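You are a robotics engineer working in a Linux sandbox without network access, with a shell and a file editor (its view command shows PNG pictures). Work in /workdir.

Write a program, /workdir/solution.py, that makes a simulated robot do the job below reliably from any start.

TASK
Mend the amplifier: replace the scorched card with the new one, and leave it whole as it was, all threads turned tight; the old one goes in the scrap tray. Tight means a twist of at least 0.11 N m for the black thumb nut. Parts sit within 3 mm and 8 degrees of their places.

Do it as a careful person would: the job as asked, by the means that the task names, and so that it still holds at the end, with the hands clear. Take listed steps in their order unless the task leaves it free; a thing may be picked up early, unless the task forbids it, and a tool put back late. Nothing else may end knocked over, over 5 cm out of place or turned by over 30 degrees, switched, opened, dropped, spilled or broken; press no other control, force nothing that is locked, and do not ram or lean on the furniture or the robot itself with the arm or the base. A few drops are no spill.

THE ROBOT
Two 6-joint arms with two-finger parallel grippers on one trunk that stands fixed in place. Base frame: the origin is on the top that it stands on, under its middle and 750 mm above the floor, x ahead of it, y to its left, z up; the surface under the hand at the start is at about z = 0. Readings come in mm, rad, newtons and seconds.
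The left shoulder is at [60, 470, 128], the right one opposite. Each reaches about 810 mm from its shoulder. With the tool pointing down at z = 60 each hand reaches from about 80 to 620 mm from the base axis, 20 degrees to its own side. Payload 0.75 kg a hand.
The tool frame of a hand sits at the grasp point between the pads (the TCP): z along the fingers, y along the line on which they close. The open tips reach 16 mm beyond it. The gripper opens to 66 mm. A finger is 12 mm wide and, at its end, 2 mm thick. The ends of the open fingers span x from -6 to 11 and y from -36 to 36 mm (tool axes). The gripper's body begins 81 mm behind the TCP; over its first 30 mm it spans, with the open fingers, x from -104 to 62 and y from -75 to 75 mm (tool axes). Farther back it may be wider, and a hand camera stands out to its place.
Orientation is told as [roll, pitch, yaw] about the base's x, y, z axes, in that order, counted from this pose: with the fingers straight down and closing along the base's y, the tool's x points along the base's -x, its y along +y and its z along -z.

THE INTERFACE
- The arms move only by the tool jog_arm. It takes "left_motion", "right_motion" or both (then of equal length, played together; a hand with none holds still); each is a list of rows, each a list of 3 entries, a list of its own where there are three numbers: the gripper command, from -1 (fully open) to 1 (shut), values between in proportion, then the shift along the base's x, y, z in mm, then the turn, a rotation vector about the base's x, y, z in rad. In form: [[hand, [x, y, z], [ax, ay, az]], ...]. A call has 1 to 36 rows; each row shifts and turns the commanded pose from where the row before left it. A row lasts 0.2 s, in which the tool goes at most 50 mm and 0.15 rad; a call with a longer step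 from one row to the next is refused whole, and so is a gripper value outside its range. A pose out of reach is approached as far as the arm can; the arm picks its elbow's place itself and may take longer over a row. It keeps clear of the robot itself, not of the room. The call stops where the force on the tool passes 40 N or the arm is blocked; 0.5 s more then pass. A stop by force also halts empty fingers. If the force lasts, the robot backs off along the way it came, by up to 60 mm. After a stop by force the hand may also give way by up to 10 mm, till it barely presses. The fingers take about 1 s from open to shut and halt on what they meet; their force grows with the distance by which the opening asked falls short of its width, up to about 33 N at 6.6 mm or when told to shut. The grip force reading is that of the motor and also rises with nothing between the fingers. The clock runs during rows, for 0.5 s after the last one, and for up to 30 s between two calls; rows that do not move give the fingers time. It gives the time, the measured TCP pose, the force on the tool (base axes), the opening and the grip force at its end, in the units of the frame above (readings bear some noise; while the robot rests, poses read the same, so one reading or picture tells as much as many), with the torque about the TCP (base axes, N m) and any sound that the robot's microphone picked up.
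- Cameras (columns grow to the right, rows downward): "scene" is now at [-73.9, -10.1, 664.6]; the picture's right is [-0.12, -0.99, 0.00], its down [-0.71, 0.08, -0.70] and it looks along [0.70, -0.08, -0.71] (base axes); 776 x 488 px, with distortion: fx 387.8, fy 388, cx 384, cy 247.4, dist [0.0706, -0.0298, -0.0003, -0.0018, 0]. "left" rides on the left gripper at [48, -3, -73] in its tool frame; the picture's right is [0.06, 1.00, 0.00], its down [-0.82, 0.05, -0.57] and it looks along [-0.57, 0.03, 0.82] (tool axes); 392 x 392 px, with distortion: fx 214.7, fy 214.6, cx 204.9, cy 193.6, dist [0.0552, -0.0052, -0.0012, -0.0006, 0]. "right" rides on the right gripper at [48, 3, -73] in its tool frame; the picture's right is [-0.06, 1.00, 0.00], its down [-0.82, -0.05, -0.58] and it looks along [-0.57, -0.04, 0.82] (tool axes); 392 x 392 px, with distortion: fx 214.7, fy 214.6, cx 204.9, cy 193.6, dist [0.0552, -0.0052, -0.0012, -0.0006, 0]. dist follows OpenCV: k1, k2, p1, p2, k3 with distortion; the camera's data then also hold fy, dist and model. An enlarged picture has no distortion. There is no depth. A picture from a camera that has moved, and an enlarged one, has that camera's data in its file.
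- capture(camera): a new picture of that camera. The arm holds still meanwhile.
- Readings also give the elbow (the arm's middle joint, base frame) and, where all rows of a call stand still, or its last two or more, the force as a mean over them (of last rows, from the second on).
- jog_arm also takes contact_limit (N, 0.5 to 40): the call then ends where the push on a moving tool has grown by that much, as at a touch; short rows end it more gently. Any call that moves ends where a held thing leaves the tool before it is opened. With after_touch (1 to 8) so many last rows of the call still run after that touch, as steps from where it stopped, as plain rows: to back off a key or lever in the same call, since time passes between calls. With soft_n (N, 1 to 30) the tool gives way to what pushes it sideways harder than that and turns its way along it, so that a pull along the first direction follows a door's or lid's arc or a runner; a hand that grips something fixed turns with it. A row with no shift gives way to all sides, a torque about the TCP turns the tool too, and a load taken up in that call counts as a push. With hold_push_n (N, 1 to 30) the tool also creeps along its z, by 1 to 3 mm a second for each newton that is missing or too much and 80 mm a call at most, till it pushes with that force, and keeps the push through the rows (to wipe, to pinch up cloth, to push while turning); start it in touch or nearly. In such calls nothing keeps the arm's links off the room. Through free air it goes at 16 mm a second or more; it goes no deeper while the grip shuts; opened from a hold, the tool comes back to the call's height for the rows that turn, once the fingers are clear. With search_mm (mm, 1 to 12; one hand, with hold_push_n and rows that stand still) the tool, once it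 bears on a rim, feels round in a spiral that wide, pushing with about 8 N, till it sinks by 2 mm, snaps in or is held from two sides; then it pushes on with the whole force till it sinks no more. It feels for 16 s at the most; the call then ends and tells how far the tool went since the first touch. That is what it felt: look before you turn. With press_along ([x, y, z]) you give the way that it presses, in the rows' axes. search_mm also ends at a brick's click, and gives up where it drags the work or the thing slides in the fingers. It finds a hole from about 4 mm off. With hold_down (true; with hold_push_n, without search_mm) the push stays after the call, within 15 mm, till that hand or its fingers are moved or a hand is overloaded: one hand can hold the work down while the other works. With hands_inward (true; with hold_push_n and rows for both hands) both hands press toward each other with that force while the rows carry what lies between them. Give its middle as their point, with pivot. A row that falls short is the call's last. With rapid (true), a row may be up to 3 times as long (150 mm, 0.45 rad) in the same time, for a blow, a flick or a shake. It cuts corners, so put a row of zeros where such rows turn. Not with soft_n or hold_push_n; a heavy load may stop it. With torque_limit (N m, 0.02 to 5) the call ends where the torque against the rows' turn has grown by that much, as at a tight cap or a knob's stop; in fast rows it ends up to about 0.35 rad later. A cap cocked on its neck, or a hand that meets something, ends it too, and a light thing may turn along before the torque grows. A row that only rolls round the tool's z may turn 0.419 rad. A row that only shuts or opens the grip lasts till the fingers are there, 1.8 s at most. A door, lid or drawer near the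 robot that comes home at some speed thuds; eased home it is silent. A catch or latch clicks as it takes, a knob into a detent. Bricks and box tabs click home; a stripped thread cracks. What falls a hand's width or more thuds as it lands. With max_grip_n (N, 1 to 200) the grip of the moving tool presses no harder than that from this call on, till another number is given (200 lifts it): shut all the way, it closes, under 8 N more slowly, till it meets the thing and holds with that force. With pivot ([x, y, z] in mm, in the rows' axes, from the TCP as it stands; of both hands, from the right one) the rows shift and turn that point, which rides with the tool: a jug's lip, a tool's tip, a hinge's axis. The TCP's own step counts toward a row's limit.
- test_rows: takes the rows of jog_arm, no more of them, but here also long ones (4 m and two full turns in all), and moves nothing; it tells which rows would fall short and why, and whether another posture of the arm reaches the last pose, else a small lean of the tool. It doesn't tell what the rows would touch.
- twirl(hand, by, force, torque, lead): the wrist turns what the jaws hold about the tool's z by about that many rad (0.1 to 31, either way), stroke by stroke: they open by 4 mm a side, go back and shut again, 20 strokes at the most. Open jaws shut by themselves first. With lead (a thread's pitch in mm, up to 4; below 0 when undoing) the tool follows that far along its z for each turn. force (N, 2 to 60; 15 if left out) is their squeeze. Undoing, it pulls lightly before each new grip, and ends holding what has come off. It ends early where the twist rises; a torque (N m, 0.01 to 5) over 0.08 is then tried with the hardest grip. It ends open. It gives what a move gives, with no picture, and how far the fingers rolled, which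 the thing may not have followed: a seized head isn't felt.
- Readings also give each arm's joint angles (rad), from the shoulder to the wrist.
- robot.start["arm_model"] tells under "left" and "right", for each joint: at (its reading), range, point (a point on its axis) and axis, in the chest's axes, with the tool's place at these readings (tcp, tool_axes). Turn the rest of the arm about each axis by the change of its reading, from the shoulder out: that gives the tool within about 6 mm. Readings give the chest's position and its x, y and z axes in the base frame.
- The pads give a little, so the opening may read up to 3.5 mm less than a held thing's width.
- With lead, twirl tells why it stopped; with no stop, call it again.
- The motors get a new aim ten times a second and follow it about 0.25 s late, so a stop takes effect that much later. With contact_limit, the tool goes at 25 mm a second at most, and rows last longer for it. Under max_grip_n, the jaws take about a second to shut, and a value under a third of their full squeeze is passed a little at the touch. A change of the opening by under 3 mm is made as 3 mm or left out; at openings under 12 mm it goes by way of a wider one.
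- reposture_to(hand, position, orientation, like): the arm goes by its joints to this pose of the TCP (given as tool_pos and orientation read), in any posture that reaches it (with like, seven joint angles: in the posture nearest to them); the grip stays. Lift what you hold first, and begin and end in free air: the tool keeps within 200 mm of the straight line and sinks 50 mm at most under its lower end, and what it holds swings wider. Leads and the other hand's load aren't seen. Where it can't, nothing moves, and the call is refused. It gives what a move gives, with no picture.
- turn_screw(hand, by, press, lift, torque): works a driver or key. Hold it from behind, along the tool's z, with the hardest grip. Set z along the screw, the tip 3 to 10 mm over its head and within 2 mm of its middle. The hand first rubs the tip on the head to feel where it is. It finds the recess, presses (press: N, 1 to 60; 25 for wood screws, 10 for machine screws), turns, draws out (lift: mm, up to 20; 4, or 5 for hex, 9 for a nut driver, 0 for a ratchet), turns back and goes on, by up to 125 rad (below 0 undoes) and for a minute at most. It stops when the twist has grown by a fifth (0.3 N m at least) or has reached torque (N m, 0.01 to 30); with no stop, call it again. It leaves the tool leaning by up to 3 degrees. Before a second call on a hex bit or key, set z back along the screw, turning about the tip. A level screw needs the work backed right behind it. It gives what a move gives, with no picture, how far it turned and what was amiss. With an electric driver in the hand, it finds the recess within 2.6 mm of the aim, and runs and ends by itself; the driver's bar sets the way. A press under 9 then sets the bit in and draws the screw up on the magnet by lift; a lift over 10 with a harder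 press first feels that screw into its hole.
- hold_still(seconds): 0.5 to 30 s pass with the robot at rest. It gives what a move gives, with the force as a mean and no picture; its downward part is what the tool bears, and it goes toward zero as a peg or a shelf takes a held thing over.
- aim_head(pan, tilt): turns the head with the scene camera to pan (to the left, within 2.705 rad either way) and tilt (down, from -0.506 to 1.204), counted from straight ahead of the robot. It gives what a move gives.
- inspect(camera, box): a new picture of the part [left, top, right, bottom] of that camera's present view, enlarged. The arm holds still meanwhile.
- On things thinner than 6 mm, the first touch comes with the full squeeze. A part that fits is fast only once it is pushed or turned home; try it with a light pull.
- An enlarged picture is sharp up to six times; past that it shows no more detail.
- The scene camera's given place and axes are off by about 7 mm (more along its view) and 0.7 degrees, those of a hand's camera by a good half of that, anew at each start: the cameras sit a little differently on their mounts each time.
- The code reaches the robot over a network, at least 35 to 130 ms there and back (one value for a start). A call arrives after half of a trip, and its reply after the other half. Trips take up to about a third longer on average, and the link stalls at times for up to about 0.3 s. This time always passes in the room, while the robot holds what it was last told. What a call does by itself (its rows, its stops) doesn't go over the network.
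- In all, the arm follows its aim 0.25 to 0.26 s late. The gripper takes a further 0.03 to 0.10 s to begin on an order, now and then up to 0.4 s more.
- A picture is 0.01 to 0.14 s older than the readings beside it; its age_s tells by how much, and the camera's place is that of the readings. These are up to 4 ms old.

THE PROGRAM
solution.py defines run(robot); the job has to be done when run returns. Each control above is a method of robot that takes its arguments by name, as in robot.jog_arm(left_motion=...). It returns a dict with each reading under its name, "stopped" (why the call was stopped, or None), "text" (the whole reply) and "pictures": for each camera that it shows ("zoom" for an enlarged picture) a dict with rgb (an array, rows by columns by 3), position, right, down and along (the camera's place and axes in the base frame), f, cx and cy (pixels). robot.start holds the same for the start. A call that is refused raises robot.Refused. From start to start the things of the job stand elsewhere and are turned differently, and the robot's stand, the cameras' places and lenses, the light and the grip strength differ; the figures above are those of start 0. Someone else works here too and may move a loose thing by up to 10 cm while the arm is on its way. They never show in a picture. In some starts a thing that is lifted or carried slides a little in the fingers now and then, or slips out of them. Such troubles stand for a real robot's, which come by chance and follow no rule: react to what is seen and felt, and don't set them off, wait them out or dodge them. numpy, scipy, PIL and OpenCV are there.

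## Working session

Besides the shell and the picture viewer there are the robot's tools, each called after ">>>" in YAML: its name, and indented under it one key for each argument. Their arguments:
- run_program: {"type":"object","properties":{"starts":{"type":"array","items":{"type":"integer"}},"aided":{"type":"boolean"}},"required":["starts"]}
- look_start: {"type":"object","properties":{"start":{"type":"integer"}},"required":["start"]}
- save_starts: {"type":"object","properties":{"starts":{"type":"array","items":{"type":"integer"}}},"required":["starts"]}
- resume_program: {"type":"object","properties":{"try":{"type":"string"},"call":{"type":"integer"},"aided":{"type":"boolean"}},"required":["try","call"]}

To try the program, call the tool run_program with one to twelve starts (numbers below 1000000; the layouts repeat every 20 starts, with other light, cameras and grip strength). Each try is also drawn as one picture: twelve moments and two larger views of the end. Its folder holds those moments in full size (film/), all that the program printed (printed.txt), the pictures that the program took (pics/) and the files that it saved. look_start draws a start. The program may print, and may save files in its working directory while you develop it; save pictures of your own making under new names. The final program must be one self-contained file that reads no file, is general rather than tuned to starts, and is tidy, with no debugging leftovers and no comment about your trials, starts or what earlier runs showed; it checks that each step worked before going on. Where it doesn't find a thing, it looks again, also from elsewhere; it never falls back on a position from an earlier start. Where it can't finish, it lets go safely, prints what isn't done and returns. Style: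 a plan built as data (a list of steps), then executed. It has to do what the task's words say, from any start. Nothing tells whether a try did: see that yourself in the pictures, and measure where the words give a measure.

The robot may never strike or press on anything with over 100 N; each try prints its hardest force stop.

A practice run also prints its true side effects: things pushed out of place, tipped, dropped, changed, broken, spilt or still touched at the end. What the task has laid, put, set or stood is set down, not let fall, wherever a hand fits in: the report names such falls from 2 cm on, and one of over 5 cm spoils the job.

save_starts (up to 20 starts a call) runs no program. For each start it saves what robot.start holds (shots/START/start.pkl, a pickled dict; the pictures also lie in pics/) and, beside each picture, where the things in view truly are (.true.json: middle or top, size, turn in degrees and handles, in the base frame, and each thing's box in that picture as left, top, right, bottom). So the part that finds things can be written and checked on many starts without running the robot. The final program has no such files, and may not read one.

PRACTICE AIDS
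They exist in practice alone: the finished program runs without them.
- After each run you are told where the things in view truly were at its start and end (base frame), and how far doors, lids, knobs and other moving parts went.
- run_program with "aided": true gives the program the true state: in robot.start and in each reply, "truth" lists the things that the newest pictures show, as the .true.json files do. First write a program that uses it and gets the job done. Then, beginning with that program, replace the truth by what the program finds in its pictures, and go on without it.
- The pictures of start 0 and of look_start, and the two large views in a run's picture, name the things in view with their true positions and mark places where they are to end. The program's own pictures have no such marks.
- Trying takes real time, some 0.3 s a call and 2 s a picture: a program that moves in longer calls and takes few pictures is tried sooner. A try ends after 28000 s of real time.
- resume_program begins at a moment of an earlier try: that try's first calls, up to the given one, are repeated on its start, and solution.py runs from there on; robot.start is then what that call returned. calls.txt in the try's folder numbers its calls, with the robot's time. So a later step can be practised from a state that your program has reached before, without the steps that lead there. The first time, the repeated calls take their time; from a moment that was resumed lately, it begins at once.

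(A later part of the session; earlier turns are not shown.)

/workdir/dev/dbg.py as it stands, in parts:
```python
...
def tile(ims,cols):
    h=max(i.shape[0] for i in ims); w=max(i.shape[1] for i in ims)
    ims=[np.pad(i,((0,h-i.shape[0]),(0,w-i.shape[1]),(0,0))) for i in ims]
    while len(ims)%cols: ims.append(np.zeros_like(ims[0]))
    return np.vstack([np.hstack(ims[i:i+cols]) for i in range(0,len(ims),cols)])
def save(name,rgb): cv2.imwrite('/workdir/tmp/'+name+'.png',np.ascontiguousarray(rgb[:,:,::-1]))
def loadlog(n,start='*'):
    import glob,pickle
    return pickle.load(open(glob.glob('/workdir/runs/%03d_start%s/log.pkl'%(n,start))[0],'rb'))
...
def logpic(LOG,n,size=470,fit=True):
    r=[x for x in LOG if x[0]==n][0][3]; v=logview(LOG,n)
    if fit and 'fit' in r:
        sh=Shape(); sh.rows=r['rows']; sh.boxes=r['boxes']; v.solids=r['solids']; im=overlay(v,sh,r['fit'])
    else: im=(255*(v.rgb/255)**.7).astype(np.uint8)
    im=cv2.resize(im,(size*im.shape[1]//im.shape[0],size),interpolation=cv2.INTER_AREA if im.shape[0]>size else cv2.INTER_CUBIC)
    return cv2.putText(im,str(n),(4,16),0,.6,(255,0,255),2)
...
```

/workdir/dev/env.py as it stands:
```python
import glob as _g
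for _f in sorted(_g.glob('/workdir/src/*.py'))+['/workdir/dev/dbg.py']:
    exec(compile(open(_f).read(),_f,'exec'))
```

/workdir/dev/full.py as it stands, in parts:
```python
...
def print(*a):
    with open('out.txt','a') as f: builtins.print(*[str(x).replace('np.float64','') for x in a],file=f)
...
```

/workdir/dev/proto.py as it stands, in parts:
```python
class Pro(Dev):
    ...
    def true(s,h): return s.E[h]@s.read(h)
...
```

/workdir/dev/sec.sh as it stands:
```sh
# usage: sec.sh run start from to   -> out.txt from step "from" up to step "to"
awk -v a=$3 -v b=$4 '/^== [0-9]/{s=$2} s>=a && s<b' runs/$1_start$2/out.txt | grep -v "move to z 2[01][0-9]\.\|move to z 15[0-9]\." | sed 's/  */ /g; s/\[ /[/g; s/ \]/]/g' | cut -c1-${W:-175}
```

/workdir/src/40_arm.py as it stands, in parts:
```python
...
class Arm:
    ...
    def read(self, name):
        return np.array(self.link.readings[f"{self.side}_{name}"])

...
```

```bash
cd /workdir && cat dev/dbg.py; for s in 52 55; do bash dev/sec.sh 027 $s 15 16 | grep -v "pick_up:\|gauge:\|relocate" | cut -c1-200 | head -50; done
```

```text
import pickle
def overlay(view,shape,pose,k=2,reach=2.5):
    im=cv2.resize((255*(view.rgb/255)**0.7).astype(np.uint8),None,fx=k,fy=k,interpolation=cv2.INTER_CUBIC)
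    return draw(im,view,shape,pose,k,reach)
def draw(im,view,shape,pose,k=2,reach=2.5):
    g=np.sqrt(view.focal[0]/215)
    P,tg,n,tr=find_edges(view,shape,pose,reach*g)
    if len(P):
        uv=view.project(carry(pose,P)); miss=np.sum((tg-uv)*n,1)
        for p,m,t in zip(uv,miss,tr):
            cv2.circle(im,tuple(np.round((p+.5)*k-.5).astype(int)),1,(0,255,0) if t>.3 and abs(m)<.8*g else (255,0,0) if t>.3 else (255,0,255),-1)
    return im
def tile(ims,cols):
    h=max(i.shape[0] for i in ims); w=max(i.shape[1] for i in ims)
    ims=[np.pad(i,((0,h-i.shape[0]),(0,w-i.shape[1]),(0,0))) for i in ims]
    while len(ims)%cols: ims.append(np.zeros_like(ims[0]))
    return np.vstack([np.hstack(ims[i:i+cols]) for i in range(0,len(ims),cols)])
def save(name,rgb): cv2.imwrite('/workdir/tmp/'+name+'.png',np.ascontiguousarray(rgb[:,:,::-1]))
def loadlog(n,start='*'):
    import glob,pickle
    return pickle.load(open(glob.glob('/workdir/runs/%03d_start%s/log.pkl'%(n,start))[0],'rb'))
np.set_printoptions(precision=2,suppress=True,linewidth=200)
def toolread(rd,h): return frame(rd[h+'_tool_pos'],Rotation.from_euler('xyz',rd[h+'_orientation']).as_matrix()@FINGERS_DOWN)
def logview(LOG,n):
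    row=[r for r in LOG if r[0]==n][0]; r=row[3]; v=View(list(r['pictures'].values())[0])
    if 'cam' in r:
        v.pose=r['cam']; v.mount=r['mount']; v.gap=r['gap']
        for side in (-1, 1):
            c=finger_corners(r['gap'],side); v.hide(carry(inv(r['mount']),[*c,c[-1]+side*90*Y,c[0]+side*90*Y]),round(v.focal[0]/90))
    return v
def rect(v,pose,x0,x1,y0,y1,z,s=5,step=10,g=.8):
    """pose: thing in camera frame. picture: +x up, +y left"""
    Xs,Ys=np.meshgrid(np.arange(x1,x0,-1/s),np.arange(y1,y0,-1/s),indexing='ij')
    uv=v.project(carry(pose,np.dstack([Xs,Ys,np.full(Xs.shape,z)]))).astype(np.float32)
    im=cv2.remap((255*(v.rgb/255)**g).astype(np.uint8),uv[...,0],uv[...,1],cv2.INTER_CUBIC)
    for x in range(int(np.ceil(x0/step))*step,int(x1)+1,step):
        r=int(round((x1-x)*s)); cv2.putText(im,str(x),(2,r+4),0,0.35,(255,0,255),1)
        for y in range(int(np.ceil(y0/step))*step,int(y1)+1,step): cv2.drawMarker(im,(int(round((y1-y)*s)),r),(255,0,255),cv2.MARKER_CROSS,3)
    for y in range(int(np.ceil(y0/step))*step,int(y1)+1,step): cv2.putText(im,str(y),(int(round((y1-y)*s))-10,10),0,0.35,(255,0,255),1)
    return im
def bundle(groups,poses,fn,params,free,reaches=(6,5,4,3,3,2.5),doubt=(3,3,3,.03,.03,.03),pivot=(0,0,40),pd=3.):
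    """groups: list of lists of views sharing a camera pose; poses: thing in camera frame"""
    params=dict(params); p0=dict(params); poses=[p.copy() for p in poses]; e0=[p.copy() for p in poses]; pivot=np.array(pivot,float); n=len(free)
    for reach in reaches:
        sh=fn(**params); P0=sh.arrays[0]
        dP=[]
        for k in free:
            q=dict(params); q[k]+=1e-3; Pk=fn(**q).arrays[0]
            dP.append((Pk-P0)/1e-3 if Pk.shape==P0.shape else -(fn(**dict(params,**{k:params[k]-1e-3})).arrays[0]-P0)/1e-3)
        dP=np.array(dP).reshape(n,len(P0),3); key={tuple(np.round(p,6)):i for i,p in enumerate(P0)}
        N=n+6*len(poses); H=np.zeros((N,N)); g=np.zeros(N); tot=vis=0
        for i,(vs,pose) in enumerate(zip(groups,poses)):
            sl=slice(n+6*i,n+6*i+6); S=np.diag(1/np.square(doubt)); H[sl,sl]+=S; g[sl]-=S@difference(e0[i],pose,pivot)
            for v in vs:
                gr=np.sqrt(v.focal[0]/215); P,tg,nr,tr=find_edges(v,sh,pose,reach*gr)
                if not len(P): continue
                idx=[key[tuple(np.round(p,6))] for p in P]; loc=carry(pose,P); uv=v.project(loc); miss=np.sum((tg-uv)*nr,1)
                s=np.stack([np.sum((v.project(loc+.01*ax)-uv)*nr,1) for ax in pose[:3,:3].T],1)*100
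                Jm=np.zeros((len(P),N)); Jm[:,sl]=np.c_[s,np.cross(P-pivot,s)]; Jm[:,:n]=np.einsum('kij,ij->ik',dP[:,idx],s)
                w=tr/(1+(miss/(.3*reach*gr))**2)**2; tot+=w.sum(); vis+=len(P); w=w/(.7*gr)**2
                H+=Jm.T@(Jm*w[:,None]); g+=Jm.T@(w*miss)
        H[:n,:n]+=np.eye(n)/pd**2; g[:n]-=np.array([params[k]-p0[k] for k in free])/pd**2
        d=np.linalg.solve(H,g)
        for k,x in zip(free,d): params[k]+=x
        poses=[nudged(p,d[n+6*i:n+6*i+6],pivot) for i,p in enumerate(poses)]
    sd=np.sqrt(np.diag(inv(H)))
    print('share %.2f'%(tot/vis),'  '.join('%s=%.2f(%.2f)'%(k,params[k],s) for k,s in zip(free,sd)))
    return params,poses
def logpic(LOG,n,size=470,fit=True):
    r=[x for x in LOG if x[0]==n][0][3]; v=logview(LOG,n)
    if fit and 'fit' in r:
        sh=Shape(); sh.rows=r['rows']; sh.boxes=r['boxes']; v.solids=r['solids']; im=overlay(v,sh,r['fit'])
    else: im=(255*(v.rgb/255)**.7).astype(np.uint8)
    im=cv2.resize(im,(size*im.shape[1]//im.shape[0],size),interpolation=cv2.INTER_AREA if im.shape[0]>size else cv2.INTER_CUBIC)
    return cv2.putText(im,str(n),(4,16),0,.6,(255,0,255),2)
def logrows(LOG,a,b,side):
    for n,c,kw,r,rd in LOG:
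        if a<=n<=b and c=='jog_arm':
            m=kw.get(side+'_motion'); 
            if m: print(n,len(m),'shift',np.sum([x[1] for x in m],0).round(1),'turn',np.degrees(np.sum([x[2] for x in m],0)).round(1),'pos',rd[side+'_tool_pos'],np.degrees(rd[side+'_orientation']).round(1),'F',rd[side+'_force'],rd[side+'_finger_gap'])
def joint_log(st,LOG,side,a,b):
    ch=Chain(st['arm_model'][side],np.array(st['chest position'])); cmd=None; last=None
    for n,c,kw,r,rd in LOG:
        if c=='reposture_to' and kw['hand']==side: cmd=frame(kw['position'],Rotation.from_euler('xyz',kw['orientation']).as_matrix()@FINGERS_DOWN)
        m=kw.get(side+'_motion')
        if m and cmd is not None:
            for x in m: cmd=frame(cmd[:3,3]+x[1],turn(x[2])@cmd[:3,:3])
            q=ch.inverse(toolread(rd,side),np.array(rd[side+'_joint angles'])[JOINTS]*ch.signs); e=ch.inverse(cmd,q)-q
            if a<=n<=b: print(n,len(m),'t',rd['time_s'],'dq',((q-last)*1e3).round(0),'cmd-q',(e*1e3).round(0),'F',rd[side+'_force'],r['stopped'] or '')
            last=q
== 15 plug in the new card | call 319 t 1084 real 2841
321 recognise striped 159/0.68 96/0.36 77/0.24 65/0.28 60/0.21 [(array([408. , 155.3, 3.2]), -116)] [4] near [365. 206.3 4.] 1
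323 recognise striped 175/0.75 175/0.75 156/0.67 45/0.28 32/0.17 [(array([395.6, 147.1, 3.4]), -116)] [1] near [408. 155.3 3.2] 1
328 settle 1.2 l [399.4 151.5 30.3] q6 -1.86 gap 52.0 F [2.5 -1.7 3.8]
329 grip l [399.5 151.3 30.2] q6 -1.86 gap 30.7 F [2.4 -4.3 0.] est [397.4 148.3 1.4] true [398. 152. 14.] y157 t90
330 move to z 56.1 l [401.6 149.4 57.3] q6 -1.86 gap 30.7 F [-2. 0. -6.] est [399.7 146.1 28.5] true [401. 151. 41.] y157 t90
335 hand_over:new card 152 0.84 [-0.7 -0.6 0.5 -0.2 -1.8 2.]
337 hand_over:new card 149 0.82 [-0.1 0.1 -0.2 0. 0. 0.]
341 settle 0.3 r [202.3 -4.1 152.3] q6 0.32 gap 46.1 F [0.1 -0.9 -0.3]
342 grip r [203.7 -3.5 152.1] q6 0.32 gap 17.0 F [1.2 0.4 -0.8] est [200.3 23.9 125.2] true [195. 15. 137.] y0 t45
346 DROP new card row 7 of 14
347 SOUND thud
LANDED [134. 70. 9.] y-114 t90
Trouble while trying to plug in the new card: forced drop
362 recognise striped 92/0.33 94/0.30 85/0.32 91/0.29 79/0.28 [] [] near [278.7 -1.9 12.] 12
364 recognise striped 156/0.62 152/0.60 148/0.56 144/0.56 132/0.56 [(array([143.4, 63.5, 20.7]), 141)] [179] near [278.7 -1.9 12.] 12
366 recognise striped 184/0.58 183/0.58 183/0.58 183/0.58 183/0.57 [(array([122. , 58.2, 15.3]), -153)] [178] near [143.4 63.5 20.7] 12
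374 settle 1.0 l [129.4 56.7 22.2] q6 2.18 gap 65.8 F [-0.4 5.1 2.2]
Trouble while trying to plug in the new card: the lying card isn't in the hand
377 move to z 47.3 l [130.5 55.6 46.6] q6 2.18 gap 38.7 F [-0.2 1.5 -5.4]
388 recognise striped 209/0.66 180/0.57 180/0.57 180/0.57 180/0.56 [(array([120.8, 57.5, 13.4]), 8)] [173] near [130.9 56.3 4.] 12
390 recognise striped 193/0.61 193/0.61 193/0.61 193/0.61 193/0.61 [(array([122.5, 55.6, 14.8]), -179)] [178] near [120.8 57.5 13.4] 12
397 settle 0.3 l [128.1 56.5 21.8] q6 2.21 gap 65.8 F [0.4 -1.3 -1.]
Trouble while trying to plug in the new card: the lying card isn't in the hand
400 move to z 46.9 l [129.7 54.5 44.8] q6 2.22 gap 38.7 F [-0.3 0.3 -5.4]
411 recognise striped 181/0.64 181/0.64 181/0.64 181/0.64 181/0.64 [(array([117. , 56.2, -5.8]), 153)] [7] near [130. 55.4 4.] 12
413 recognise striped 204/0.64 203/0.64 194/0.61 194/0.61 193/0.61 [(array([122., 54., 14.]), 8)] [175] near [117. 56.2 -5.8] 12
415 recognise striped 192/0.60 192/0.60 192/0.60 192/0.60 191/0.60 [(array([121.2, 54.7, 14.6]), 172)] [179] near [122. 54. 14.] 12
422 settle 1.9 l [126.8 56.1 21.2] q6 2.22 gap 65.8 F [-0.2 -2.9 -4.8]
Trouble while trying to plug in the new card: the lying card isn't in the hand
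GAVE UP
425 move to z 46.2 l [131.8 54.5 46.9] q6 2.22 gap 38.7 F [-1.5 0.8 -5.4]
== 15 plug in the new card | call 354 t 1760 real 4325
356 recognise striped 144/0.54 94/0.35 94/0.35 61/0.23 47/0.20 [(array([448.6, 93.3, 4.6]), 16)] [15] near [364.1 219.3 4.] 1
358 recognise striped 86/0.31 69/0.30 68/0.29 50/0.18 23/0.30 [] [] near [448.6 93.3 4.6] 1
360 recognise striped 148/0.55 90/0.28 69/0.26 51/0.20 44/0.16 [(array([449.4, 93.3, 3.7]), 16)] [16] near [535.2 90.8 4.] 1
362 recognise striped 80/0.28 59/0.28 62/0.27 53/0.17 21/0.26 [] [] near [449.4 93.3 3.7] 1
364 recognise striped 115/0.38 101/0.33 100/0.32 88/0.29 76/0.29 [] [] near [362.4 429.3 4.] 1
365 recognise striped 56/0.24 60/0.21 60/0.21 53/0.23 45/0.14 [] [] near [144.3 197.5 4.] 1
366 recognise striped 109/0.34 93/0.40 85/0.36 81/0.35 51/0.22 [] [] near [366.6 -70.7 4.] 1
367 recognise striped 66/0.30 56/0.21 45/0.19 48/0.17 44/0.14 [] [] near [146.6 -72.5 4.] 1
368 recognise striped 100/0.32 77/0.29 81/0.26 78/0.25 50/0.19 [] [] near [533.2 330.8 4.] 1
370 recognise striped 129/0.55 52/0.23 27/0.28 36/0.12 26/0.08 [(array([447.6, 95.6, 3.3]), -165)] [11] near [475.3 80.3 4.] 1
372 recognise striped 139/0.49 119/0.42 34/0.37 51/0.22 45/0.19 [(array([444.8, 94.8, 0.4]), -164)] [8] near [447.6 95.6 3.3] 1
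379 settle 0.7 l [443.2 91.6 30.4] q6 2.05 gap 52.1 F [1.1 -0.3 -0.7]
380 grip l [443.6 91.2 30.5] q6 2.05 gap 30.9 F [1.9 -1.4 -0.4] est [444.4 92.9 2.5] true [436. 82. 14.] y107 t90
381 move to z 56.5 l [443.9 91.1 56.1] q6 2.05 gap 30.9 F [-1.2 0.6 -6.2] est [444.7 92.8 28.1] true [437. 82. 40.] y107 t90
382 DROP lying card row 15 of 23
383 SOUND thud
LANDED [445. 0. 14.] y9 t90
Trouble while trying to plug in the new card: forced drop
387 move to z 186.0 l [338.2 66.7 187.7] q6 -2.43 gap 35.9 F [-0.5 -0.1 -4.6]
388 move to z 187.7 l [336.9 67.1 187.5] q6 -2.42 gap 35.9 F [-4.3 3.8 -3.6]
398 recognise striped 102/0.40 90/0.39 89/0.39 94/0.36 86/0.38 [] [] near [337.9 47.9 4.] 12
400 recognise striped 156/0.50 155/0.50 155/0.49 154/0.49 154/0.49 [(array([450. , 15.1, 23.9]), 98)] [179] near [337.9 47.9 4.] 12
402 recognise striped 164/0.61 164/0.61 163/0.61 163/0.60 163/0.60 [(array([445. , 16.7, 17.5]), -158)] [179] near [450. 15.1 23.9] 12
416 settle 19.8 l [443.6 17.2 29.1] q6 1.96 gap 45.8 F [17. -17.2 2.2]
417 grip l [442.1 17.4 28.8] q6 1.96 gap 23.7 F [0.9 2.2 0.5] est [446.3 16. 18.1] true [444. 2. 14.] y9 t90
418 move to z 53.7 l [436.8 16.1 54.4] q6 1.96 gap 23.7 F [7.8 -3.4 -8.1] est [441.1 14.7 43.7] true [440. 1. 40.] y9 t90
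422 move to z 29.8 l [281.4 224. 30.7] q6 0.53 gap 23.7 F [-0.3 -1.8 7.9] est [281.3 227.9 19.9] true [287. 221. 14.] y91 t90
423 move to z 25.8 l [281.8 224.6 30.1] q6 0.53 gap 23.7 F [-0.1 -3.3 16.1] est [281.8 228.5 19.3] true [288. 221. 14.] y91 t90
426 put_aside:lying card 179 0.68 [-0.6 -0.2 -0.1 0.2 -0.7 0.2]
426 put_aside:lying card 96 0.35 [1.4 0.2 -0.1 -0.1 -0.2 0.1]
426 put_aside:lying card 130 0.57 [-0.3 0.2 0.5 -0.1 1.7 -0.3]
426 put_aside:lying card 70 0.30 [-1.6 -0.2 -0.1 2.2 0. 0.]
429 recognise striped 154/0.57 76/0.33 75/0.32 61/0.23 31/0.14 [(array([281.7, 228.9, 21.2]), 180)] [175] near [281.8 228.5 19.3] 1
436 settle 0.8 l [280.6 228.2 27.6] q6 2.32 gap 65.7 F [-0.5 1.9 1.5]
Trouble while trying to plug in the new card: the lying card isn't in the hand
439 move to z 52.5 l [278.5 225.7 52.8] q6 2.30 gap 38.9 F [-0.2 0.3 -6.2]
450 recognise striped 199/0.63 199/0.63 199/0.62 199/0.62 199/0.62 [(array([280.3, 227.1, 21.5]), -17)] [179] near [283.1 228.4 4.] 12
452 recognise striped 156/0.58 156/0.58 156/0.58 156/0.58 156/0.58 [(array([280.9, 228.1, 20.9]), 174)] [175] near [280.3 227.1 21.5] 12
458 settle 0.0 l [279.7 227.1 28.3] q6 2.29 gap 65.7 F [1.5 -2.7 3.9]
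Trouble while trying to plug in the new card: the lying card isn't in the hand
461 move to z 53.3 l [280.2 227.1 52.8] q6 2.27 gap 38.9 F [0.5 1.7 -4.9]
472 recognise striped 194/0.61 194/0.61 194/0.61 194/0.61 193/0.61 [(array([281.5, 226.7, 21.4]), 158)] [178] near [282.2 227.3 4.] 12
474 recognise striped 154/0.57 154/0.57 154/0.57 153/0.57 153/0.57 [(array([281.4, 228. , 20.9]), 173)] [175] near [281.5 226.7 21.4] 12
480 settle 0.5 l [279.7 227. 28.3] q6 2.28 gap 65.7 F [1.1 -1.3 3.8]
Trouble while trying to plug in the new card: the lying card isn't in the hand
GAVE UP
483 move to z 53.2 l [281.6 225.6 53.9] q6 2.27 gap 38.9 F [0.4 1. -5.7]
```

```bash
cd /workdir && bash dev/sec.sh 027 52 13 15 | grep -v "relocate" | cut -c1-200 | head -90; grep -n "STOPPED" runs/027_start*/out.txt | grep -v torque | cut -c1-150
```

```text
== 13 pull out the scorched card | call 181 t 422 real 1194
185 fix 222 0.88 [12.1 7.5 5.7 0.9 -3.1 3.1]
187 fix 149 0.81 [1.6 2. -1.2 0.5 -0.3 0.5]
188 move to z 54.4 l [343.9 73.9 56.9] q6 -1.75 gap 0.0 F [0.1 -1.7 6.5]
189 push -22 amp [([333.0, 19.0, 40.0], 0)] l [344. 73.6 56.4] q6 -1.74 gap 0.0 F [1.5 -3.3 29.]
192 fix 275 0.86 [0.2 -1. -0.4 0.3 -0.1 -0.1]
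194 fix 186 0.79 [-0.2 1.1 0. -0.1 -0. 0.2]
198 settle 2.0 r [345. -13.3 52.] q6 2.43 gap 43.8 F [-1.4 -1.8 -2.7]
199 grip r [344.2 -13.8 52.1] q6 2.43 gap 16.8 F [4.1 6.2 0.8] est [344.2 -11.7 12.] true [338. -9. 31.] y-90 t0
200 push 3 amp [([333.0, 19.0, 40.0], 0)] r [344.1 -13.8 54.5] q6 2.43 gap 16.8 F [4.7 7.9 -10.4] est [344.1 -11.8 14.4] true [338. -9. 33.] y-90 t0
201 push 5 amp [([333.0, 19.0, 40.0], 0)] r [344.2 -13.8 54.7] q6 2.43 gap 16.8 F [7.8 10.1 -13.7] est [344.2 -11.7 14.6] true [338. -9. 34.] y-90 t0
202 push 7 amp [([333.0, 19.0, 40.0], 0)] r [344.3 -13.9 55.2] q6 2.43 gap 16.8 F [2.6 4.1 -15.8] est [344.3 -11.8 15.1] true [338. -9. 34.] y-90 t0
203 SOUND pop
203 push 9 amp [([333.0, 19.0, 40.0], 0)] r [348.6 -8. 81.3] q6 2.43 gap 16.8 F [1.4 -0.1 -5.] est [350. -4. 41.4] true [343. -2. 60.] y-90 t3
204 fix 166 0.82 [-0.1 -0.1 -0.1 -0. -0. -0.1]
204 DROP scorched card row 2 of 4
LANDED [338. -7. 35.] y-91 t9
Trouble while trying to pull out the scorched card: forced drop
209 move to z 78.1 l [345.2 88.2 81.8] q6 -1.79 gap 36.0 F [5.9 -7.1 -3.6]
214 move to z 131.0 r [344.8 -21. 136.4] q6 2.45 gap 36.0 F [-1.3 0.7 -5.5]
== 14 put the scorched card in the scrap tray | call 218 t 478 real 1335
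221 recognise dark 154/0.48 150/0.46 142/0.44 142/0.44 135/0.42 [(array([329.9, -26.9, -4.6]), 0)] [16] near [344.8 -11.1 12.] 12
223 recognise dark 126/0.47 137/0.43 137/0.42 135/0.42 128/0.43 [(array([317.7, -76. , 22.6]), -89)] [6] near [338.2 -8.8 28.3] 12
225 recognise dark 146/0.45 146/0.45 134/0.47 113/0.48 133/0.41 [(array([350. , -9.1, 28.4]), 0)] [8] near [350.2 -9.3 28.] 12
227 pick_up:fallen card 129 0.40 [-0.2 3.3 -1.4 2.8 3.3 0.7]
227 pick_up:fallen card 48 0.15 [-8.2 -4.4 2. -7. -0.1 -3.9]
Trouble while trying to put the scorched card in the scrap tray: the fallen card isn't seen where it should be
233 move to z 106.4 r [339.9 -13.2 105.5] q6 2.65 gap 46.1 F [0.3 0.3 -5.3]
239 recognise dark 146/0.45 146/0.45 146/0.45 135/0.46 130/0.44 [(array([349.1, -8.8, 30.1]), 0)] [5] near [350. -9.1 28.4] 12
241 pick_up:fallen card 129 0.40 [1.2 0.3 -0.1 -1.7 1.3 -0.3]
241 pick_up:fallen card 94 0.33 [8.3 -0.9 2.1 -1.9 -4.3 -1.6]
243 pick_up:fallen card 97 0.34 [-0.5 -0.3 0.4 -1.2 0.3 -0.2]
243 pick_up:fallen card 39 0.12 [-0.9 -1.3 0.4 0.1 -4.4 -2.1]
Trouble while trying to put the scorched card in the scrap tray: the fallen card isn't seen where it should be
249 move to z 95.3 r [348.6 -12.9 99.1] q6 2.60 gap 46.1 F [-0.3 1.6 -4.8]
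255 recognise dark 135/0.46 136/0.42 136/0.42 135/0.42 134/0.42 [(array([357. , 4.9, 6.6]), 0)] [25] near [349.1 -8.8 30.1] 12
257 recognise dark 155/0.54 150/0.46 143/0.44 142/0.44 141/0.44 [(array([409.3, -26.2, 3.8]), 179)] [4] near [357. 4.9 6.6] 12
259 recognise dark 152/0.47 141/0.44 133/0.41 133/0.41 132/0.41 [(array([339.7, -11.2, 23.]), 180)] [3] near [340.7 -3.1 10.2] 12
261 recognise dark 179/0.61 186/0.58 185/0.57 175/0.60 167/0.56 [(array([344.9, -22.2, 5.8]), 14)] [31] near [349.1 -8.8 30.1] 12
263 recognise dark 136/0.47 136/0.46 136/0.42 132/0.43 133/0.42 [(array([332.6, -25.3, 24.9]), -8)] [42] near [344.9 -22.2 5.8] 12
265 recognise dark 188/0.58 147/0.50 152/0.47 152/0.47 132/0.54 [(array([344.4, -13. , -0.]), -11)] [37] near [332.6 -25.3 24.9] 12
267 recognise dark 181/0.64 181/0.57 158/0.49 158/0.49 156/0.49 [(array([338.4, -4.7, 19.7]), 127)] [41] near [344.4 -13. -0.] 12
269 recognise dark 155/0.53 148/0.46 135/0.46 135/0.46 96/0.30 [(array([285.7, -43.4, 5.8]), -6)] [10] near [363.3 -173.7 4.] 1
271 recognise dark 137/0.46 135/0.43 122/0.46 131/0.41 117/0.46 [(array([330.1, -28.5, 21.3]), -7)] [37] near [285.7 -43.4 5.8] 12
273 recognise dark 140/0.45 131/0.44 124/0.47 135/0.42 135/0.42 [(array([301.9, -160.8, 2.4]), 175)] [27] near [292.5 -59.4 4.2] 12
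275 recognise dark 157/0.49 157/0.48 157/0.48 141/0.53 139/0.50 [(array([327.5, -15.2, 20.7]), 0)] [10] near [301.5 -69.7 11.5] 12
277 recognise dark 167/0.52 152/0.51 139/0.43 130/0.40 91/0.29 [(array([566.3, -180.8, 5.1]), 81)] [16] near [533.9 -44.5 4.] 1
279 recognise dark 126/0.39 122/0.40 117/0.36 88/0.41 106/0.33 [(array([611.6, -195.6, 71.2]), 174)] [8] near [566.3 -180.8 5.1] 12
281 recognise dark 135/0.52 137/0.47 132/0.45 135/0.42 128/0.43 [(array([663.8, -201.8, 79.6]), 170)] [29] near [571.5 -190.5 66.4] 12
283 recognise dark 137/0.43 133/0.41 125/0.42 129/0.41 128/0.40 [(array([551.5, -191.1, -1.3]), 165)] [54] near [552.3 -188.2 3.5] 12
284 STOPPED stopped in row 8 (right hand): the force on the tool passed its limit 
Trouble while trying to put the scorched card in the scrap tray: stopped in row 8 (right hand): the force on the tool passed its limit at 95 N (the readings are from after the
290 move to z 110.6 r [557.7 -225. 116.2] q6 2.05 gap 46.1 F [5.2 2.9 -3.9]
296 recognise dark 150/0.46 147/0.47 122/0.53 125/0.48 127/0.46 [(array([604.4, -217.9, 15.3]), 166)] [23] near [551.5 -191.1 -1.3] 12
298 recognise dark 90/0.96 90/0.96 118/0.37 119/0.37 96/0.39 [(array([621.7, -294.2, 21.]), 113)] [62] near [542.6 -195.5 14.9] 12
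300 recognise dark 169/0.63 150/0.61 147/0.56 156/0.53 156/0.53 [(array([568. , -312.8, 20.8]), 180)] [13] near [578.6 -200.3 0.3] 12
302 recognise dark 180/0.61 179/0.56 178/0.56 168/0.57 170/0.53 [(array([593.6, -213.8, 10.6]), -9)] [21] near [551.5 -191.1 -1.3] 12
304 recognise dark 131/0.45 134/0.42 132/0.41 131/0.41 130/0.40 [(array([590.5, -220.9, 20.9]), 162)] [40] near [593.6 -213.8 10.6] 12
306 recognise dark 150/0.51 149/0.51 154/0.48 146/0.50 145/0.50 [(array([584.9, -207. , 15.3]), -2)] [28] near [590.5 -220.9 20.9] 12
308 recognise dark 143/0.44 140/0.43 133/0.41 126/0.43 132/0.41 [(array([603.7, -224.3, 8.]), 169)] [20] near [584.9 -207. 15.3] 12
309 STOPPED stopped in row 8 (right hand): the force on the tool passed its limit 
Trouble while trying to put the scorched card in the scrap tray: stopped in row 8 (right hand): the force on the tool passed its limit at 47 N (the readings are from after the
SKIPPED 14
315 move to z 143.9 r [597.8 -243.3 152.9] q6 1.79 gap 46.1 F [19. 6.2 2.7]
runs/027_start40/out.txt:200:307 STOPPED stopped in row 5 (left hand): the force on the tool passed its limit a
runs/027_start40/out.txt:213:324 STOPPED stopped in row 6 (left hand): the force on the tool passed its limit a
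runs/027_start40/out.txt:226:341 STOPPED stopped in row 4 (left hand): the force on the tool passed its limit a
runs/027_start41/out.txt:128:221 STOPPED stopped in row 5 (left hand): the held thing left the tool; the comman
runs/027_start41/out.txt:219:309 STOPPED stopped in row 12 (left hand): the held thing left the tool; the comma
runs/027_start43/out.txt:132:243 STOPPED stopped in row 2 (right hand): the force on the tool passed its limit 
runs/027_start49/out.txt:274:441 STOPPED stopped in row 2 (right hand): the force on the tool passed its limit 
runs/027_start49/out.txt:284:455 STOPPED stopped in row 4 (right hand): the force on the tool passed its limit 
runs/027_start49/out.txt:294:469 STOPPED stopped in row 5 (right hand): the force on the tool passed its limit 
runs/027_start49/out.txt:302:479 STOPPED stopped in row 4 (right hand): the force on the tool passed its limit 
runs/027_start52/out.txt:159:284 STOPPED stopped in row 8 (right hand): the force on the tool passed its limit 
runs/027_start52/out.txt:174:309 STOPPED stopped in row 8 (right hand): the force on the tool passed its limit 
```

```bash
cd /workdir && cat > tmp/v1.py <<'E'
exec(open('/workdir/dev/env.py').read())
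st,L=loadlog(27,52)
ims=[logpic(L,n,330,False) for n in (221,223,225,257,277,283)]
st,L=loadlog(27,45)
ns=[r[0] for r in L if r[3].get('who','').endswith('fallen card')]
print(ns)
ims+= [logpic(L,n,330,True) for n in ns[:2]]
save('a',tile(ims,4))
E
python3 tmp/v1.py; for s in 40 41 45 43 55; do echo $s; bash dev/sec.sh 027 $s 13 15 | grep "recognise dark\|fallen card\|LANDED\|Trouble" | cut -c1-170 | head -14; done
```

```text
[194, 196, 200]
40
LANDED [309. -221. 14.] y-64 t90
Trouble while trying to put the scorched card in the scrap tray: forced drop
221 recognise dark 223/0.69 219/0.68 219/0.68 219/0.68 219/0.68 [(array([287.6, -221.3, 2.3]), 26)] [6] near [294.9 -203. 4.] 12
223 recognise dark 204/0.63 201/0.62 201/0.62 201/0.62 200/0.62 [(array([286.5, -218. , 10.]), 26)] [6] near [287.6 -221.3 2.3] 12
225 pick_up:fallen card 188 0.58 [1.1 -3.5 -2.1 -3. -1.7 -0.3]
225 pick_up:fallen card 127 0.39 [-4.8 3.8 -5.1 7.2 0.5 -0.8]
227 pick_up:fallen card 187 0.58 [-0.9 -0.8 -0.8 -0.6 0.3 -0.2]
227 pick_up:fallen card 116 0.36 [-2.6 1. -3.3 4.3 -1.2 -0.6]
231 gauge:fallen card 152 0.66 [0.6 -0.5 -2.8 -4.1 0.8 -0.4]
231 gauge:fallen card 105 0.46 [-2.5 0.4 -2.5 4. -0.7 -0.3]
41
LANDED [367. -325. 14.] y143 t90
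Trouble while trying to put the scorched card in the scrap tray: forced drop
182 recognise dark 91/0.40 94/0.36 92/0.32 92/0.32 92/0.31 [] [] near [248.7 -406. 4.] 12
184 recognise dark 188/0.58 185/0.57 185/0.57 180/0.56 173/0.54 [(array([321.3, -287.3, 67.5]), -127)] [2] near [248.7 -406. 4.] 12
186 recognise dark 178/0.91 178/0.91 123/0.42 90/0.40 95/0.38 [(array([367.1, -314.7, 4.3]), -127)] [3] near [321.3 -287.3 67.5] 12
188 recognise dark 245/0.76 245/0.76 245/0.76 207/0.64 180/0.56 [(array([367.5, -313.6, 6.]), -127)] [3] near [367.1 -314.7 4.3] 12
190 pick_up:fallen card 219 0.74 [2.2 2. 0.6 -0.1 -0.1 -0.3]
190 pick_up:fallen card 134 0.41 [-3.9 -2.2 0.9 -0. 0.5 -0.2]
192 pick_up:fallen card 210 0.73 [0.1 0.2 0.4 0.1 -0.2 -0.]
192 pick_up:fallen card 128 0.40 [-1.8 -0.3 0.5 -0.2 0.5 0.]
196 gauge:fallen card 163 0.73 [0.1 0.8 0.1 0.4 -0.1 0.1]
196 gauge:fallen card 113 0.48 [-1.9 -0.8 0.1 -0.4 0.4 0.2]
45
LANDED [238. -451. 9.] y35 t90
Trouble while trying to put the scorched card in the scrap tray: forced drop
190 recognise dark 227/0.70 227/0.70 226/0.70 87/0.44 58/0.21 [(array([248.4, -456.5, 1.1]), 125)] [2] near [236.9 -450.5 4.] 12
192 recognise dark 215/0.66 214/0.66 214/0.66 214/0.66 209/0.65 [(array([250.1, -457.4, 3.3]), 123)] [18] near [248.4 -456.5 1.1] 12
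194 pick_up:fallen card 143 0.44 [-3.5 0.3 -1.9 3.1 -7.6 1.7]
194 pick_up:fallen card 71 0.24 [2.1 -0.2 -1.5 -4.3 15.4 1.4]
196 pick_up:fallen card 163 0.59 [1.1 0.4 1.3 0.6 -8.3 0.1]
196 pick_up:fallen card 107 0.33 [-2.9 -1. 1. -1. 9.2 0.]
200 gauge:fallen card 152 0.68 [0.1 1.1 1.3 0.6 0.9 0.1]
200 gauge:fallen card 104 0.45 [-1.8 -1.2 1.8 -1. -0.3 0.2]
43
LANDED [375. -4. 21.] y-90 t90
Trouble while trying to pull out the scorched card: forced drop
230 recognise dark 217/0.67 216/0.67 216/0.67 216/0.67 215/0.66 [(array([387.3, 6.7, 6.5]), -178)] [18] near [341. 4.9 12.] 12
232 pick_up:fallen card 195 0.60 [-3.7 -7.6 -9.7 -7.1 -6.2 -1.8]
232 pick_up:fallen card 75 0.23 [-0.6 -2. 0.4 3.4 2.9 -2.7]
234 pick_up:fallen card 193 0.60 [1.1 -1. -1.3 0.3 -11.1 -0.6]
234 pick_up:fallen card 96 0.30 [-3. -4.8 3.2 -0.5 0.6 -0.6]
Trouble while trying to put the scorched card in the scrap tray: stopped in row 2 (right hand): the force on the tool passed its limit at 44 N (the readings are from afte
255 recognise dark 230/0.84 230/0.84 185/0.57 139/0.43 138/0.43 [(array([382.5, 8.4, 11.2]), -179)] [1] near [342.5 7.4 8.7] 12
257 recognise dark 242/0.75 242/0.75 161/0.50 139/0.43 103/0.45 [(array([381.2, 9.4, 10.3]), -179)] [2] near [356.1 5. 5.1] 12
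259 pick_up:fallen card 185 0.57 [2. -4.1 -2.5 -5. 12.2 -1.8]
259 pick_up:fallen card 39 0.14 [-0.9 4.5 -0.4 1.5 -2.2 3.2]
261 pick_up:fallen card 165 0.51 [-1. -2.4 -0.3 2.1 11.7 0.5]
261 pick_up:fallen card 44 0.16 [0.8 4. 3. 0.7 0.3 -0.2]
55
LANDED [369. 1. 23.] y-51 t63
Trouble while trying to put the scorched card in the scrap tray: forced drop
180 recognise dark 167/0.52 166/0.51 137/0.62 126/0.61 156/0.49 [(array([329.5, -7.5, -3.8]), -90)] [1] near [321.7 -100.3 4.] 12
182 recognise dark 147/0.46 143/0.44 140/0.43 134/0.45 137/0.42 [(array([358.9, -4.8, 10.1]), 179)] [22] near [308.1 -40.9 64.9] 12
184 recognise dark 130/0.68 146/0.45 138/0.43 136/0.42 136/0.42 [(array([277.8, 27.6, 67.4]), 6)] [6] near [358.9 -4.8 10.1] 12
186 recognise dark 184/0.59 167/0.57 170/0.52 157/0.53 164/0.51 [(array([289.1, -38. , 3.4]), -98)] [36] near [321.7 -100.3 4.] 12
188 recognise dark 154/0.52 132/0.47 95/0.51 102/0.47 120/0.37 [(array([272., -53., 4.]), -3)] [46] near [289.1 -38. 3.4] 12
190 recognise dark 129/0.48 132/0.45 129/0.44 127/0.44 113/0.46 [(array([369.7, -0.5, 10.6]), -180)] [18] near [272. -53. 4.] 12
192 recognise dark 120/0.41 121/0.38 112/0.35 110/0.34 109/0.34 [] [] near [266.1 -61.7 17.3] 12
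194 recognise dark 158/0.54 154/0.52 140/0.43 128/0.44 71/0.22 [(array([287.8, -31.8, 5.6]), -7)] [13] near [367.3 -160.7 4.] 1
196 recognise dark 110/0.57 125/0.47 137/0.43 125/0.43 118/0.44 [(array([316.4, -78.5, 8.9]), -100)] [13] near [287.8 -31.8 5.6] 12
198 recognise dark 194/0.69 185/0.58 177/0.55 172/0.54 172/0.54 [(array([356.8, 28.3, 10.8]), -63)] [35] near [289.8 -43. 16.8] 12
200 recognise dark 134/0.46 118/0.46 115/0.47 132/0.41 116/0.46 [(array([312.1, -52.5, 5.8]), -92)] [48] near [297.6 -42. 61.8] 12
202 recognise dark 174/0.54 171/0.54 162/0.55 152/0.47 138/0.47 [(array([518.8, -37.3, 0.8]), 178)] [29] near [536.2 -29.2 4.] 1
```

View /workdir/tmp/a.png

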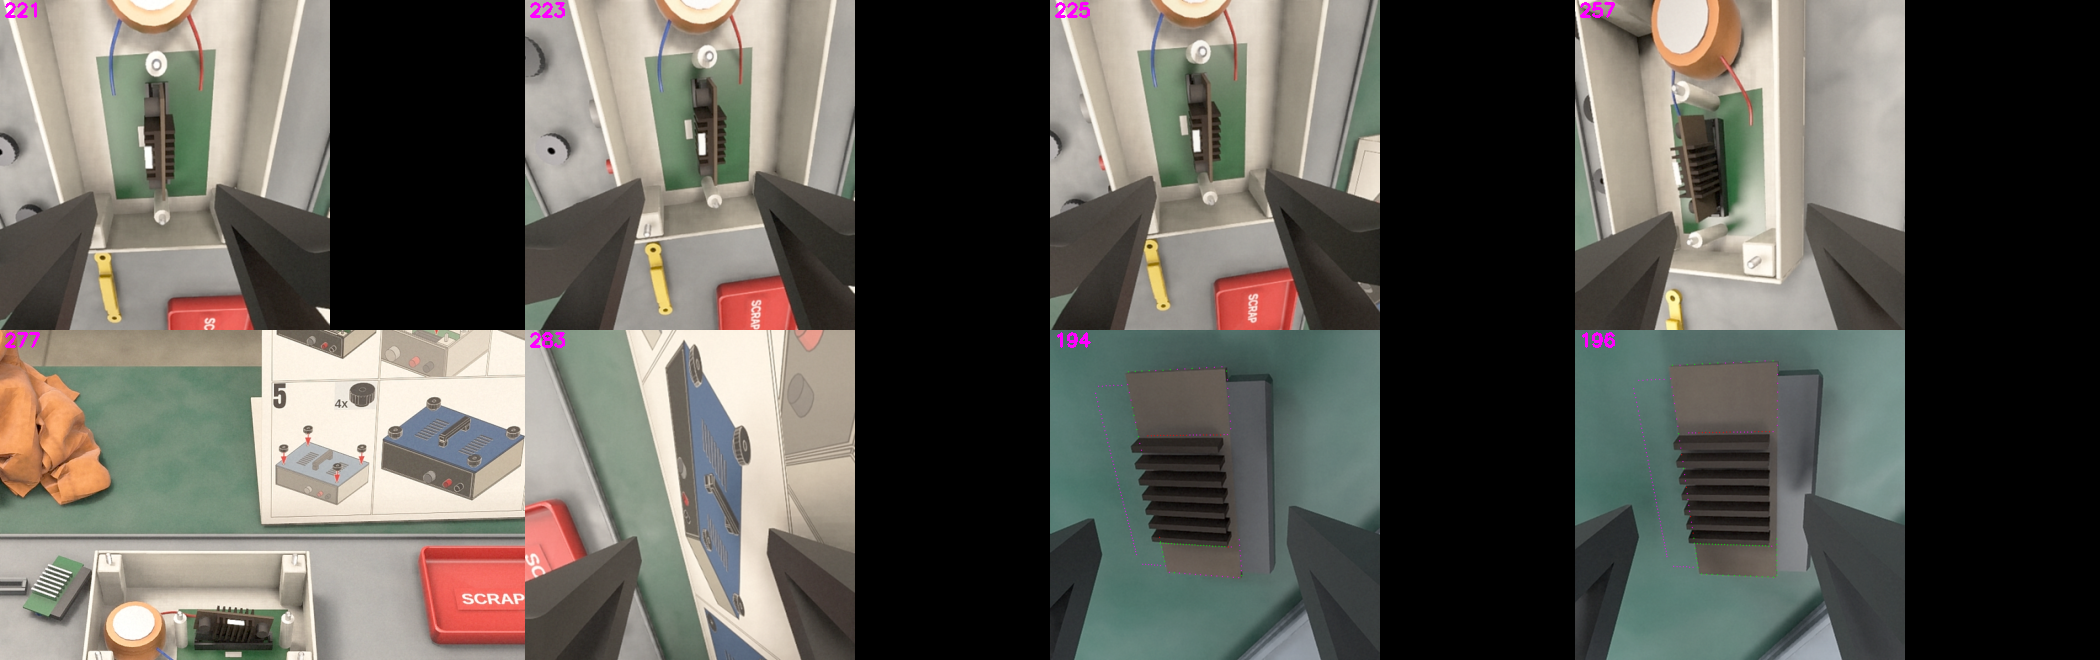

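```bash
cd /workdir && bash dev/sec.sh 027 41 14 17 | grep -v "relocate\|pick_up:\|gauge:" | cut -c1-190 | head -70; python3 - <<'E'
import json,glob
for d in sorted(glob.glob('/workdir/shots/*'),key=lambda s:int(s.split('/')[-1])):
    fs=glob.glob(d+'/pics/*scene*.true.json')
    T=json.load(open(fs[0])); T=T if isinstance(T,list) else T.get('things',T)
    if d.endswith('/0'): print([t['name'] for t in T])
    g=lambda k:[t for t in T if k in t['name']]
    a=g('bench')[0]; c=g('new card')
    print(d.split('/')[-1],a['centre'],[ (round(t['centre'][0]-a['centre'][0]),round(t['centre'][1]-a['centre'][1])) for t in c],end=' | ')
E
```

```text
== 14 put the scorched card in the scrap tray | call 165 t 414 real 1142
166 DROP scorched card row 17 of 22
167 SOUND thud
LANDED [367. -325. 14.] y143 t90
Trouble while trying to put the scorched card in the scrap tray: forced drop
182 recognise dark 91/0.40 94/0.36 92/0.32 92/0.32 92/0.31 [] [] near [248.7 -406. 4.] 12
184 recognise dark 188/0.58 185/0.57 185/0.57 180/0.56 173/0.54 [(array([321.3, -287.3, 67.5]), -127)] [2] near [248.7 -406. 4.] 12
186 recognise dark 178/0.91 178/0.91 123/0.42 90/0.40 95/0.38 [(array([367.1, -314.7, 4.3]), -127)] [3] near [321.3 -287.3 67.5] 12
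188 recognise dark 245/0.76 245/0.76 245/0.76 207/0.64 180/0.56 [(array([367.5, -313.6, 6.]), -127)] [3] near [367.1 -314.7 4.3] 12
193 settle 1.2 r [367. -316.3 34.1] q6 -2.07 gap 46.0 F [1.1 0. 3.]
194 grip r [366.7 -316.7 34.1] q6 -2.07 gap 24.0 F [-1.6 -0.6 -0.3] est [367.9 -316.8 6.9] true [367. -325. 14.] y143 t90
195 move to z 60.0 r [368.5 -317.6 61.1] q6 -2.07 gap 24.0 F [-1.4 0.6 -6.7] est [369.7 -317.7 33.9] true [369. -326. 41.] y143 t90
198 recognise red 128/0.85 128/0.85 61/0.40 [(array([383.6, -200.7, 9.8]), -2)] [2] near [355.6 -123. 4.] 1
200 recognise red 101/0.88 101/0.88 101/0.88 [(array([387.9, -195.2, 8.5]), 0)] [1] near [383.6 -200.7 9.8] 1
202 scrap:scrap tray 76 0.97 [0.4 -3.7 -2. -0.3 -0.6 -0.5]
204 move to z 32.1 r [386.9 -201.2 37.7] q6 2.26 gap 24.0 F [0.9 3. 12.9] est [387. -198.3 10.6] true [395. -199. 18.] y-89 t90
== 15 plug in the new card | call 208 t 538 real 1442
211 recognise striped 204/0.87 204/0.87 119/0.37 117/0.37 75/0.32 [(array([328.3, 264.2, 3.7]), -136)] [2] near [361.5 256.9 4.] 1
213 recognise striped 202/0.72 202/0.72 202/0.71 35/0.42 49/0.22 [(array([324.5, 262.8, 3.7]), -135)] [1] near [328.3 264.2 3.7] 1
219 settle 0.2 l [322.5 261.4 31.7] q6 1.69 gap 52.0 F [0.1 1. -1.1]
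220 grip l [322.2 261.1 31.7] q6 1.70 gap 30.8 F [-2.8 1.5 0.6] est [323.9 262.9 3.6] true [322. 261. 14.] y135 t90
221 STOPPED stopped in row 5 (left hand): the held thing left the tool; the comman
Trouble while trying to plug in the new card: stopped in row 5 (left hand): the held thing left the tool; the commanded pose is now the measured one
223 move to z 84.9 l [323.5 259.6 85.5] q6 1.69 gap 36.0 F [-0.2 0.3 -6.2]
234 recognise striped 223/0.79 223/0.79 223/0.79 56/0.25 33/0.37 [(array([332. , 270.3, 3.3]), -145)] [1] near [325.6 261.4 4.] 12
239 settle 0.5 l [329.6 269.3 32.1] q6 1.91 gap 52.0 F [1.2 -1.7 3.5]
240 grip l [329.2 268.8 32.] q6 1.92 gap 30.8 F [-2.3 1.1 0.5] est [331.7 270.6 3.4] true [329. 269. 14.] y125 t90
241 move to z 58.0 l [329.7 267.7 58.] q6 1.91 gap 30.8 F [0.4 0.3 -6.2] est [332.2 269.4 29.4] true [330. 268. 40.] y125 t90
246 hand_over:new card 158 0.87 [0.6 -1. 2.1 0.3 0.1 1.5]
248 hand_over:new card 152 0.84 [-0.6 -0.5 0.2 0.1 0.2 -0.1]
249 settle 0.3 r [202. -10.2 160.5] q6 0.39 gap 45.6 F [-4.6 -8.7 -0.5]
250 grip r [201.5 -10.4 160.6] q6 0.39 gap 16.8 F [0. 1. 0.2] est [199. 17.6 132.9] true [199. 4. 143.] y1 t43
254 DROP new card row 3 of 14
255 SOUND thud
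LANDED [124. 13. 9.] y175 t90
Trouble while trying to plug in the new card: forced drop
263 move to z 178.7 r [210. -29. 179.4] q6 2.59 gap 36.0 F [6. 10.2 0.1]
264 move to z 179.4 r [209.4 -28.8 179.8] q6 2.59 gap 36.0 F [0.3 3. 0.3]
270 recognise striped 136/0.58 136/0.58 136/0.58 136/0.58 135/0.58 [(array([118.2, 23. , -2.7]), -95)] [4] near [186.1 8.8 4.] 12
272 recognise striped 172/0.61 161/0.57 160/0.57 160/0.57 160/0.57 [(array([120.6, 21.4, 0.8]), -95)] [11] near [118.2 23. -2.7] 12
280 settle 1.5 l [119.7 12.3 27.] q6 0.16 gap 51.6 F [0.7 -0.7 -3.]
281 grip l [119.5 12.2 27.] q6 0.16 gap 30.8 F [0.1 -1.3 0.2] est [120.2 18.3 0.8] true [124. 13. 9.] y175 t90
282 move to z 51.6 l [119.7 4.7 50.3] q6 0.16 gap 30.8 F [-1.2 13.6 -1.5] est [120.4 10.9 24.1] true [125. 5. 32.] y176 t90
284 not plain [281.6 268.2 5.]
284 not plain [341.6 267.3 5.]
284 not plain [283. 358.2 5.]
284 not plain [343. 357.3 5.]
Trouble while trying to plug in the new card: there is no room for the lying card
295 move to z 27.4 l [287.3 267.9 30.8] q6 -0.48 gap 30.8 F [2.2 -1. 10.9] est [282. 267.8 4.4] true [291. 272. 14.] y-91 t89
298 put_aside:lying card 196 0.75 [0.5 0.1 -0.4 0.7 -0. -0.2]
298 put_aside:lying card 120 0.57 [-2.3 -0.1 -0.6 -0.7 0.1 -0.2]
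298 put_aside:lying card 172 0.61 [0.6 -0.4 0.5 0.8 0.5 0.2]
298 put_aside:lying card 96 0.41 [-3.4 0.2 -0.2 -0.4 -5.7 0.3]
300 recognise striped 171/0.73 171/0.73 170/0.73 74/0.23 42/0.18 [(array([280.8, 268.7, 3.4]), -1)] [2] near [282. 267.8 4.4] 1
305 settle 0.2 l [278.5 269.5 31.1] q6 2.43 gap 51.6 F [1.4 0.2 3.4]
306 grip l [278.3 270.8 31.] q6 2.42 gap 30.8 F [-2.4 2.7 0.6] est [281.2 269.2 3.3] true [291. 273. 14.] y-91 t90
307 move to z 57.0 l [278.2 271.4 56.3] q6 2.41 gap 30.8 F [0.9 0.6 -6.7] est [281.1 269.9 28.6] true [291. 275. 39.] y-91 t90
309 STOPPED stopped in row 12 (left hand): the held thing left the tool; the comma
309 SOUND thud
Trouble while trying to plug in the new card: stopped in row 12 (left hand): the held thing left the tool; the commanded pose is now the measured one
GAVE UP
311 move to z 183.7 l [233.6 146.7 181.6] q6 0.71 gap 36.0 F [-1.1 -0.8 -5.3]
312 move to z 181.6 l [233.3 146.9 181.7] q6 0.71 gap 36.0 F [0.4 -2.5 0.6]
['amplifier lid', 'new card', 'black thumb nut', 'black thumb nut', 'black thumb nut', 'black thumb nut', 'scrap', 'bench amplifier', 'repair tray', 'scrap tray', 'amplifier leaflet', 'team t-shirt']
0 [335.0, 20.0, 40.0] [(174, 58)] | 1 [335.0, 70.0, 40.0] [(-13, 191)] | 2 [335.0, 70.0, 40.0] [(-61, 183)] | 3 [335.0, 20.0, 40.0] [(95, 235)] | 4 [335.0, 20.0, 40.0] [(-46, 158)] | 5 [335.0, 20.0, 40.0] [(-20, 217)] | 6 [335.0, 20.0, 40.0] [(-40, 227)] | 7 [335.0, 20.0, 40.0] [(-19, 217)] | 8 [335.0, 20.0, 40.0] [(-9, 173)] | 9 [334.0, -30.0, 40.0] [(8, 227)] | 10 [335.0, 20.0, 40.0] [(-1, 220)] | 11 [335.0, 20.0, 40.0] [(-27, 229)] | 12 [335.0, 20.0, 40.0] [(63, 133)] | 13 [335.0, 20.0, 40.0] [(-44, 168)] | 14 [335.0, 70.0, 40.0] [(-25, 234)] | 15 [335.0, 20.0, 40.0] [(101, 63)] | 16 [335.0, 20.0, 40.0] [(41, 200)] |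 17 [335.0, 20.0, 40.0] [(-21, 231)] | 18 [335.0, 20.0, 40.0] [(27, 218)] | 19 [335.0, 20.0, 40.0] [(-70, 168)] | 
```

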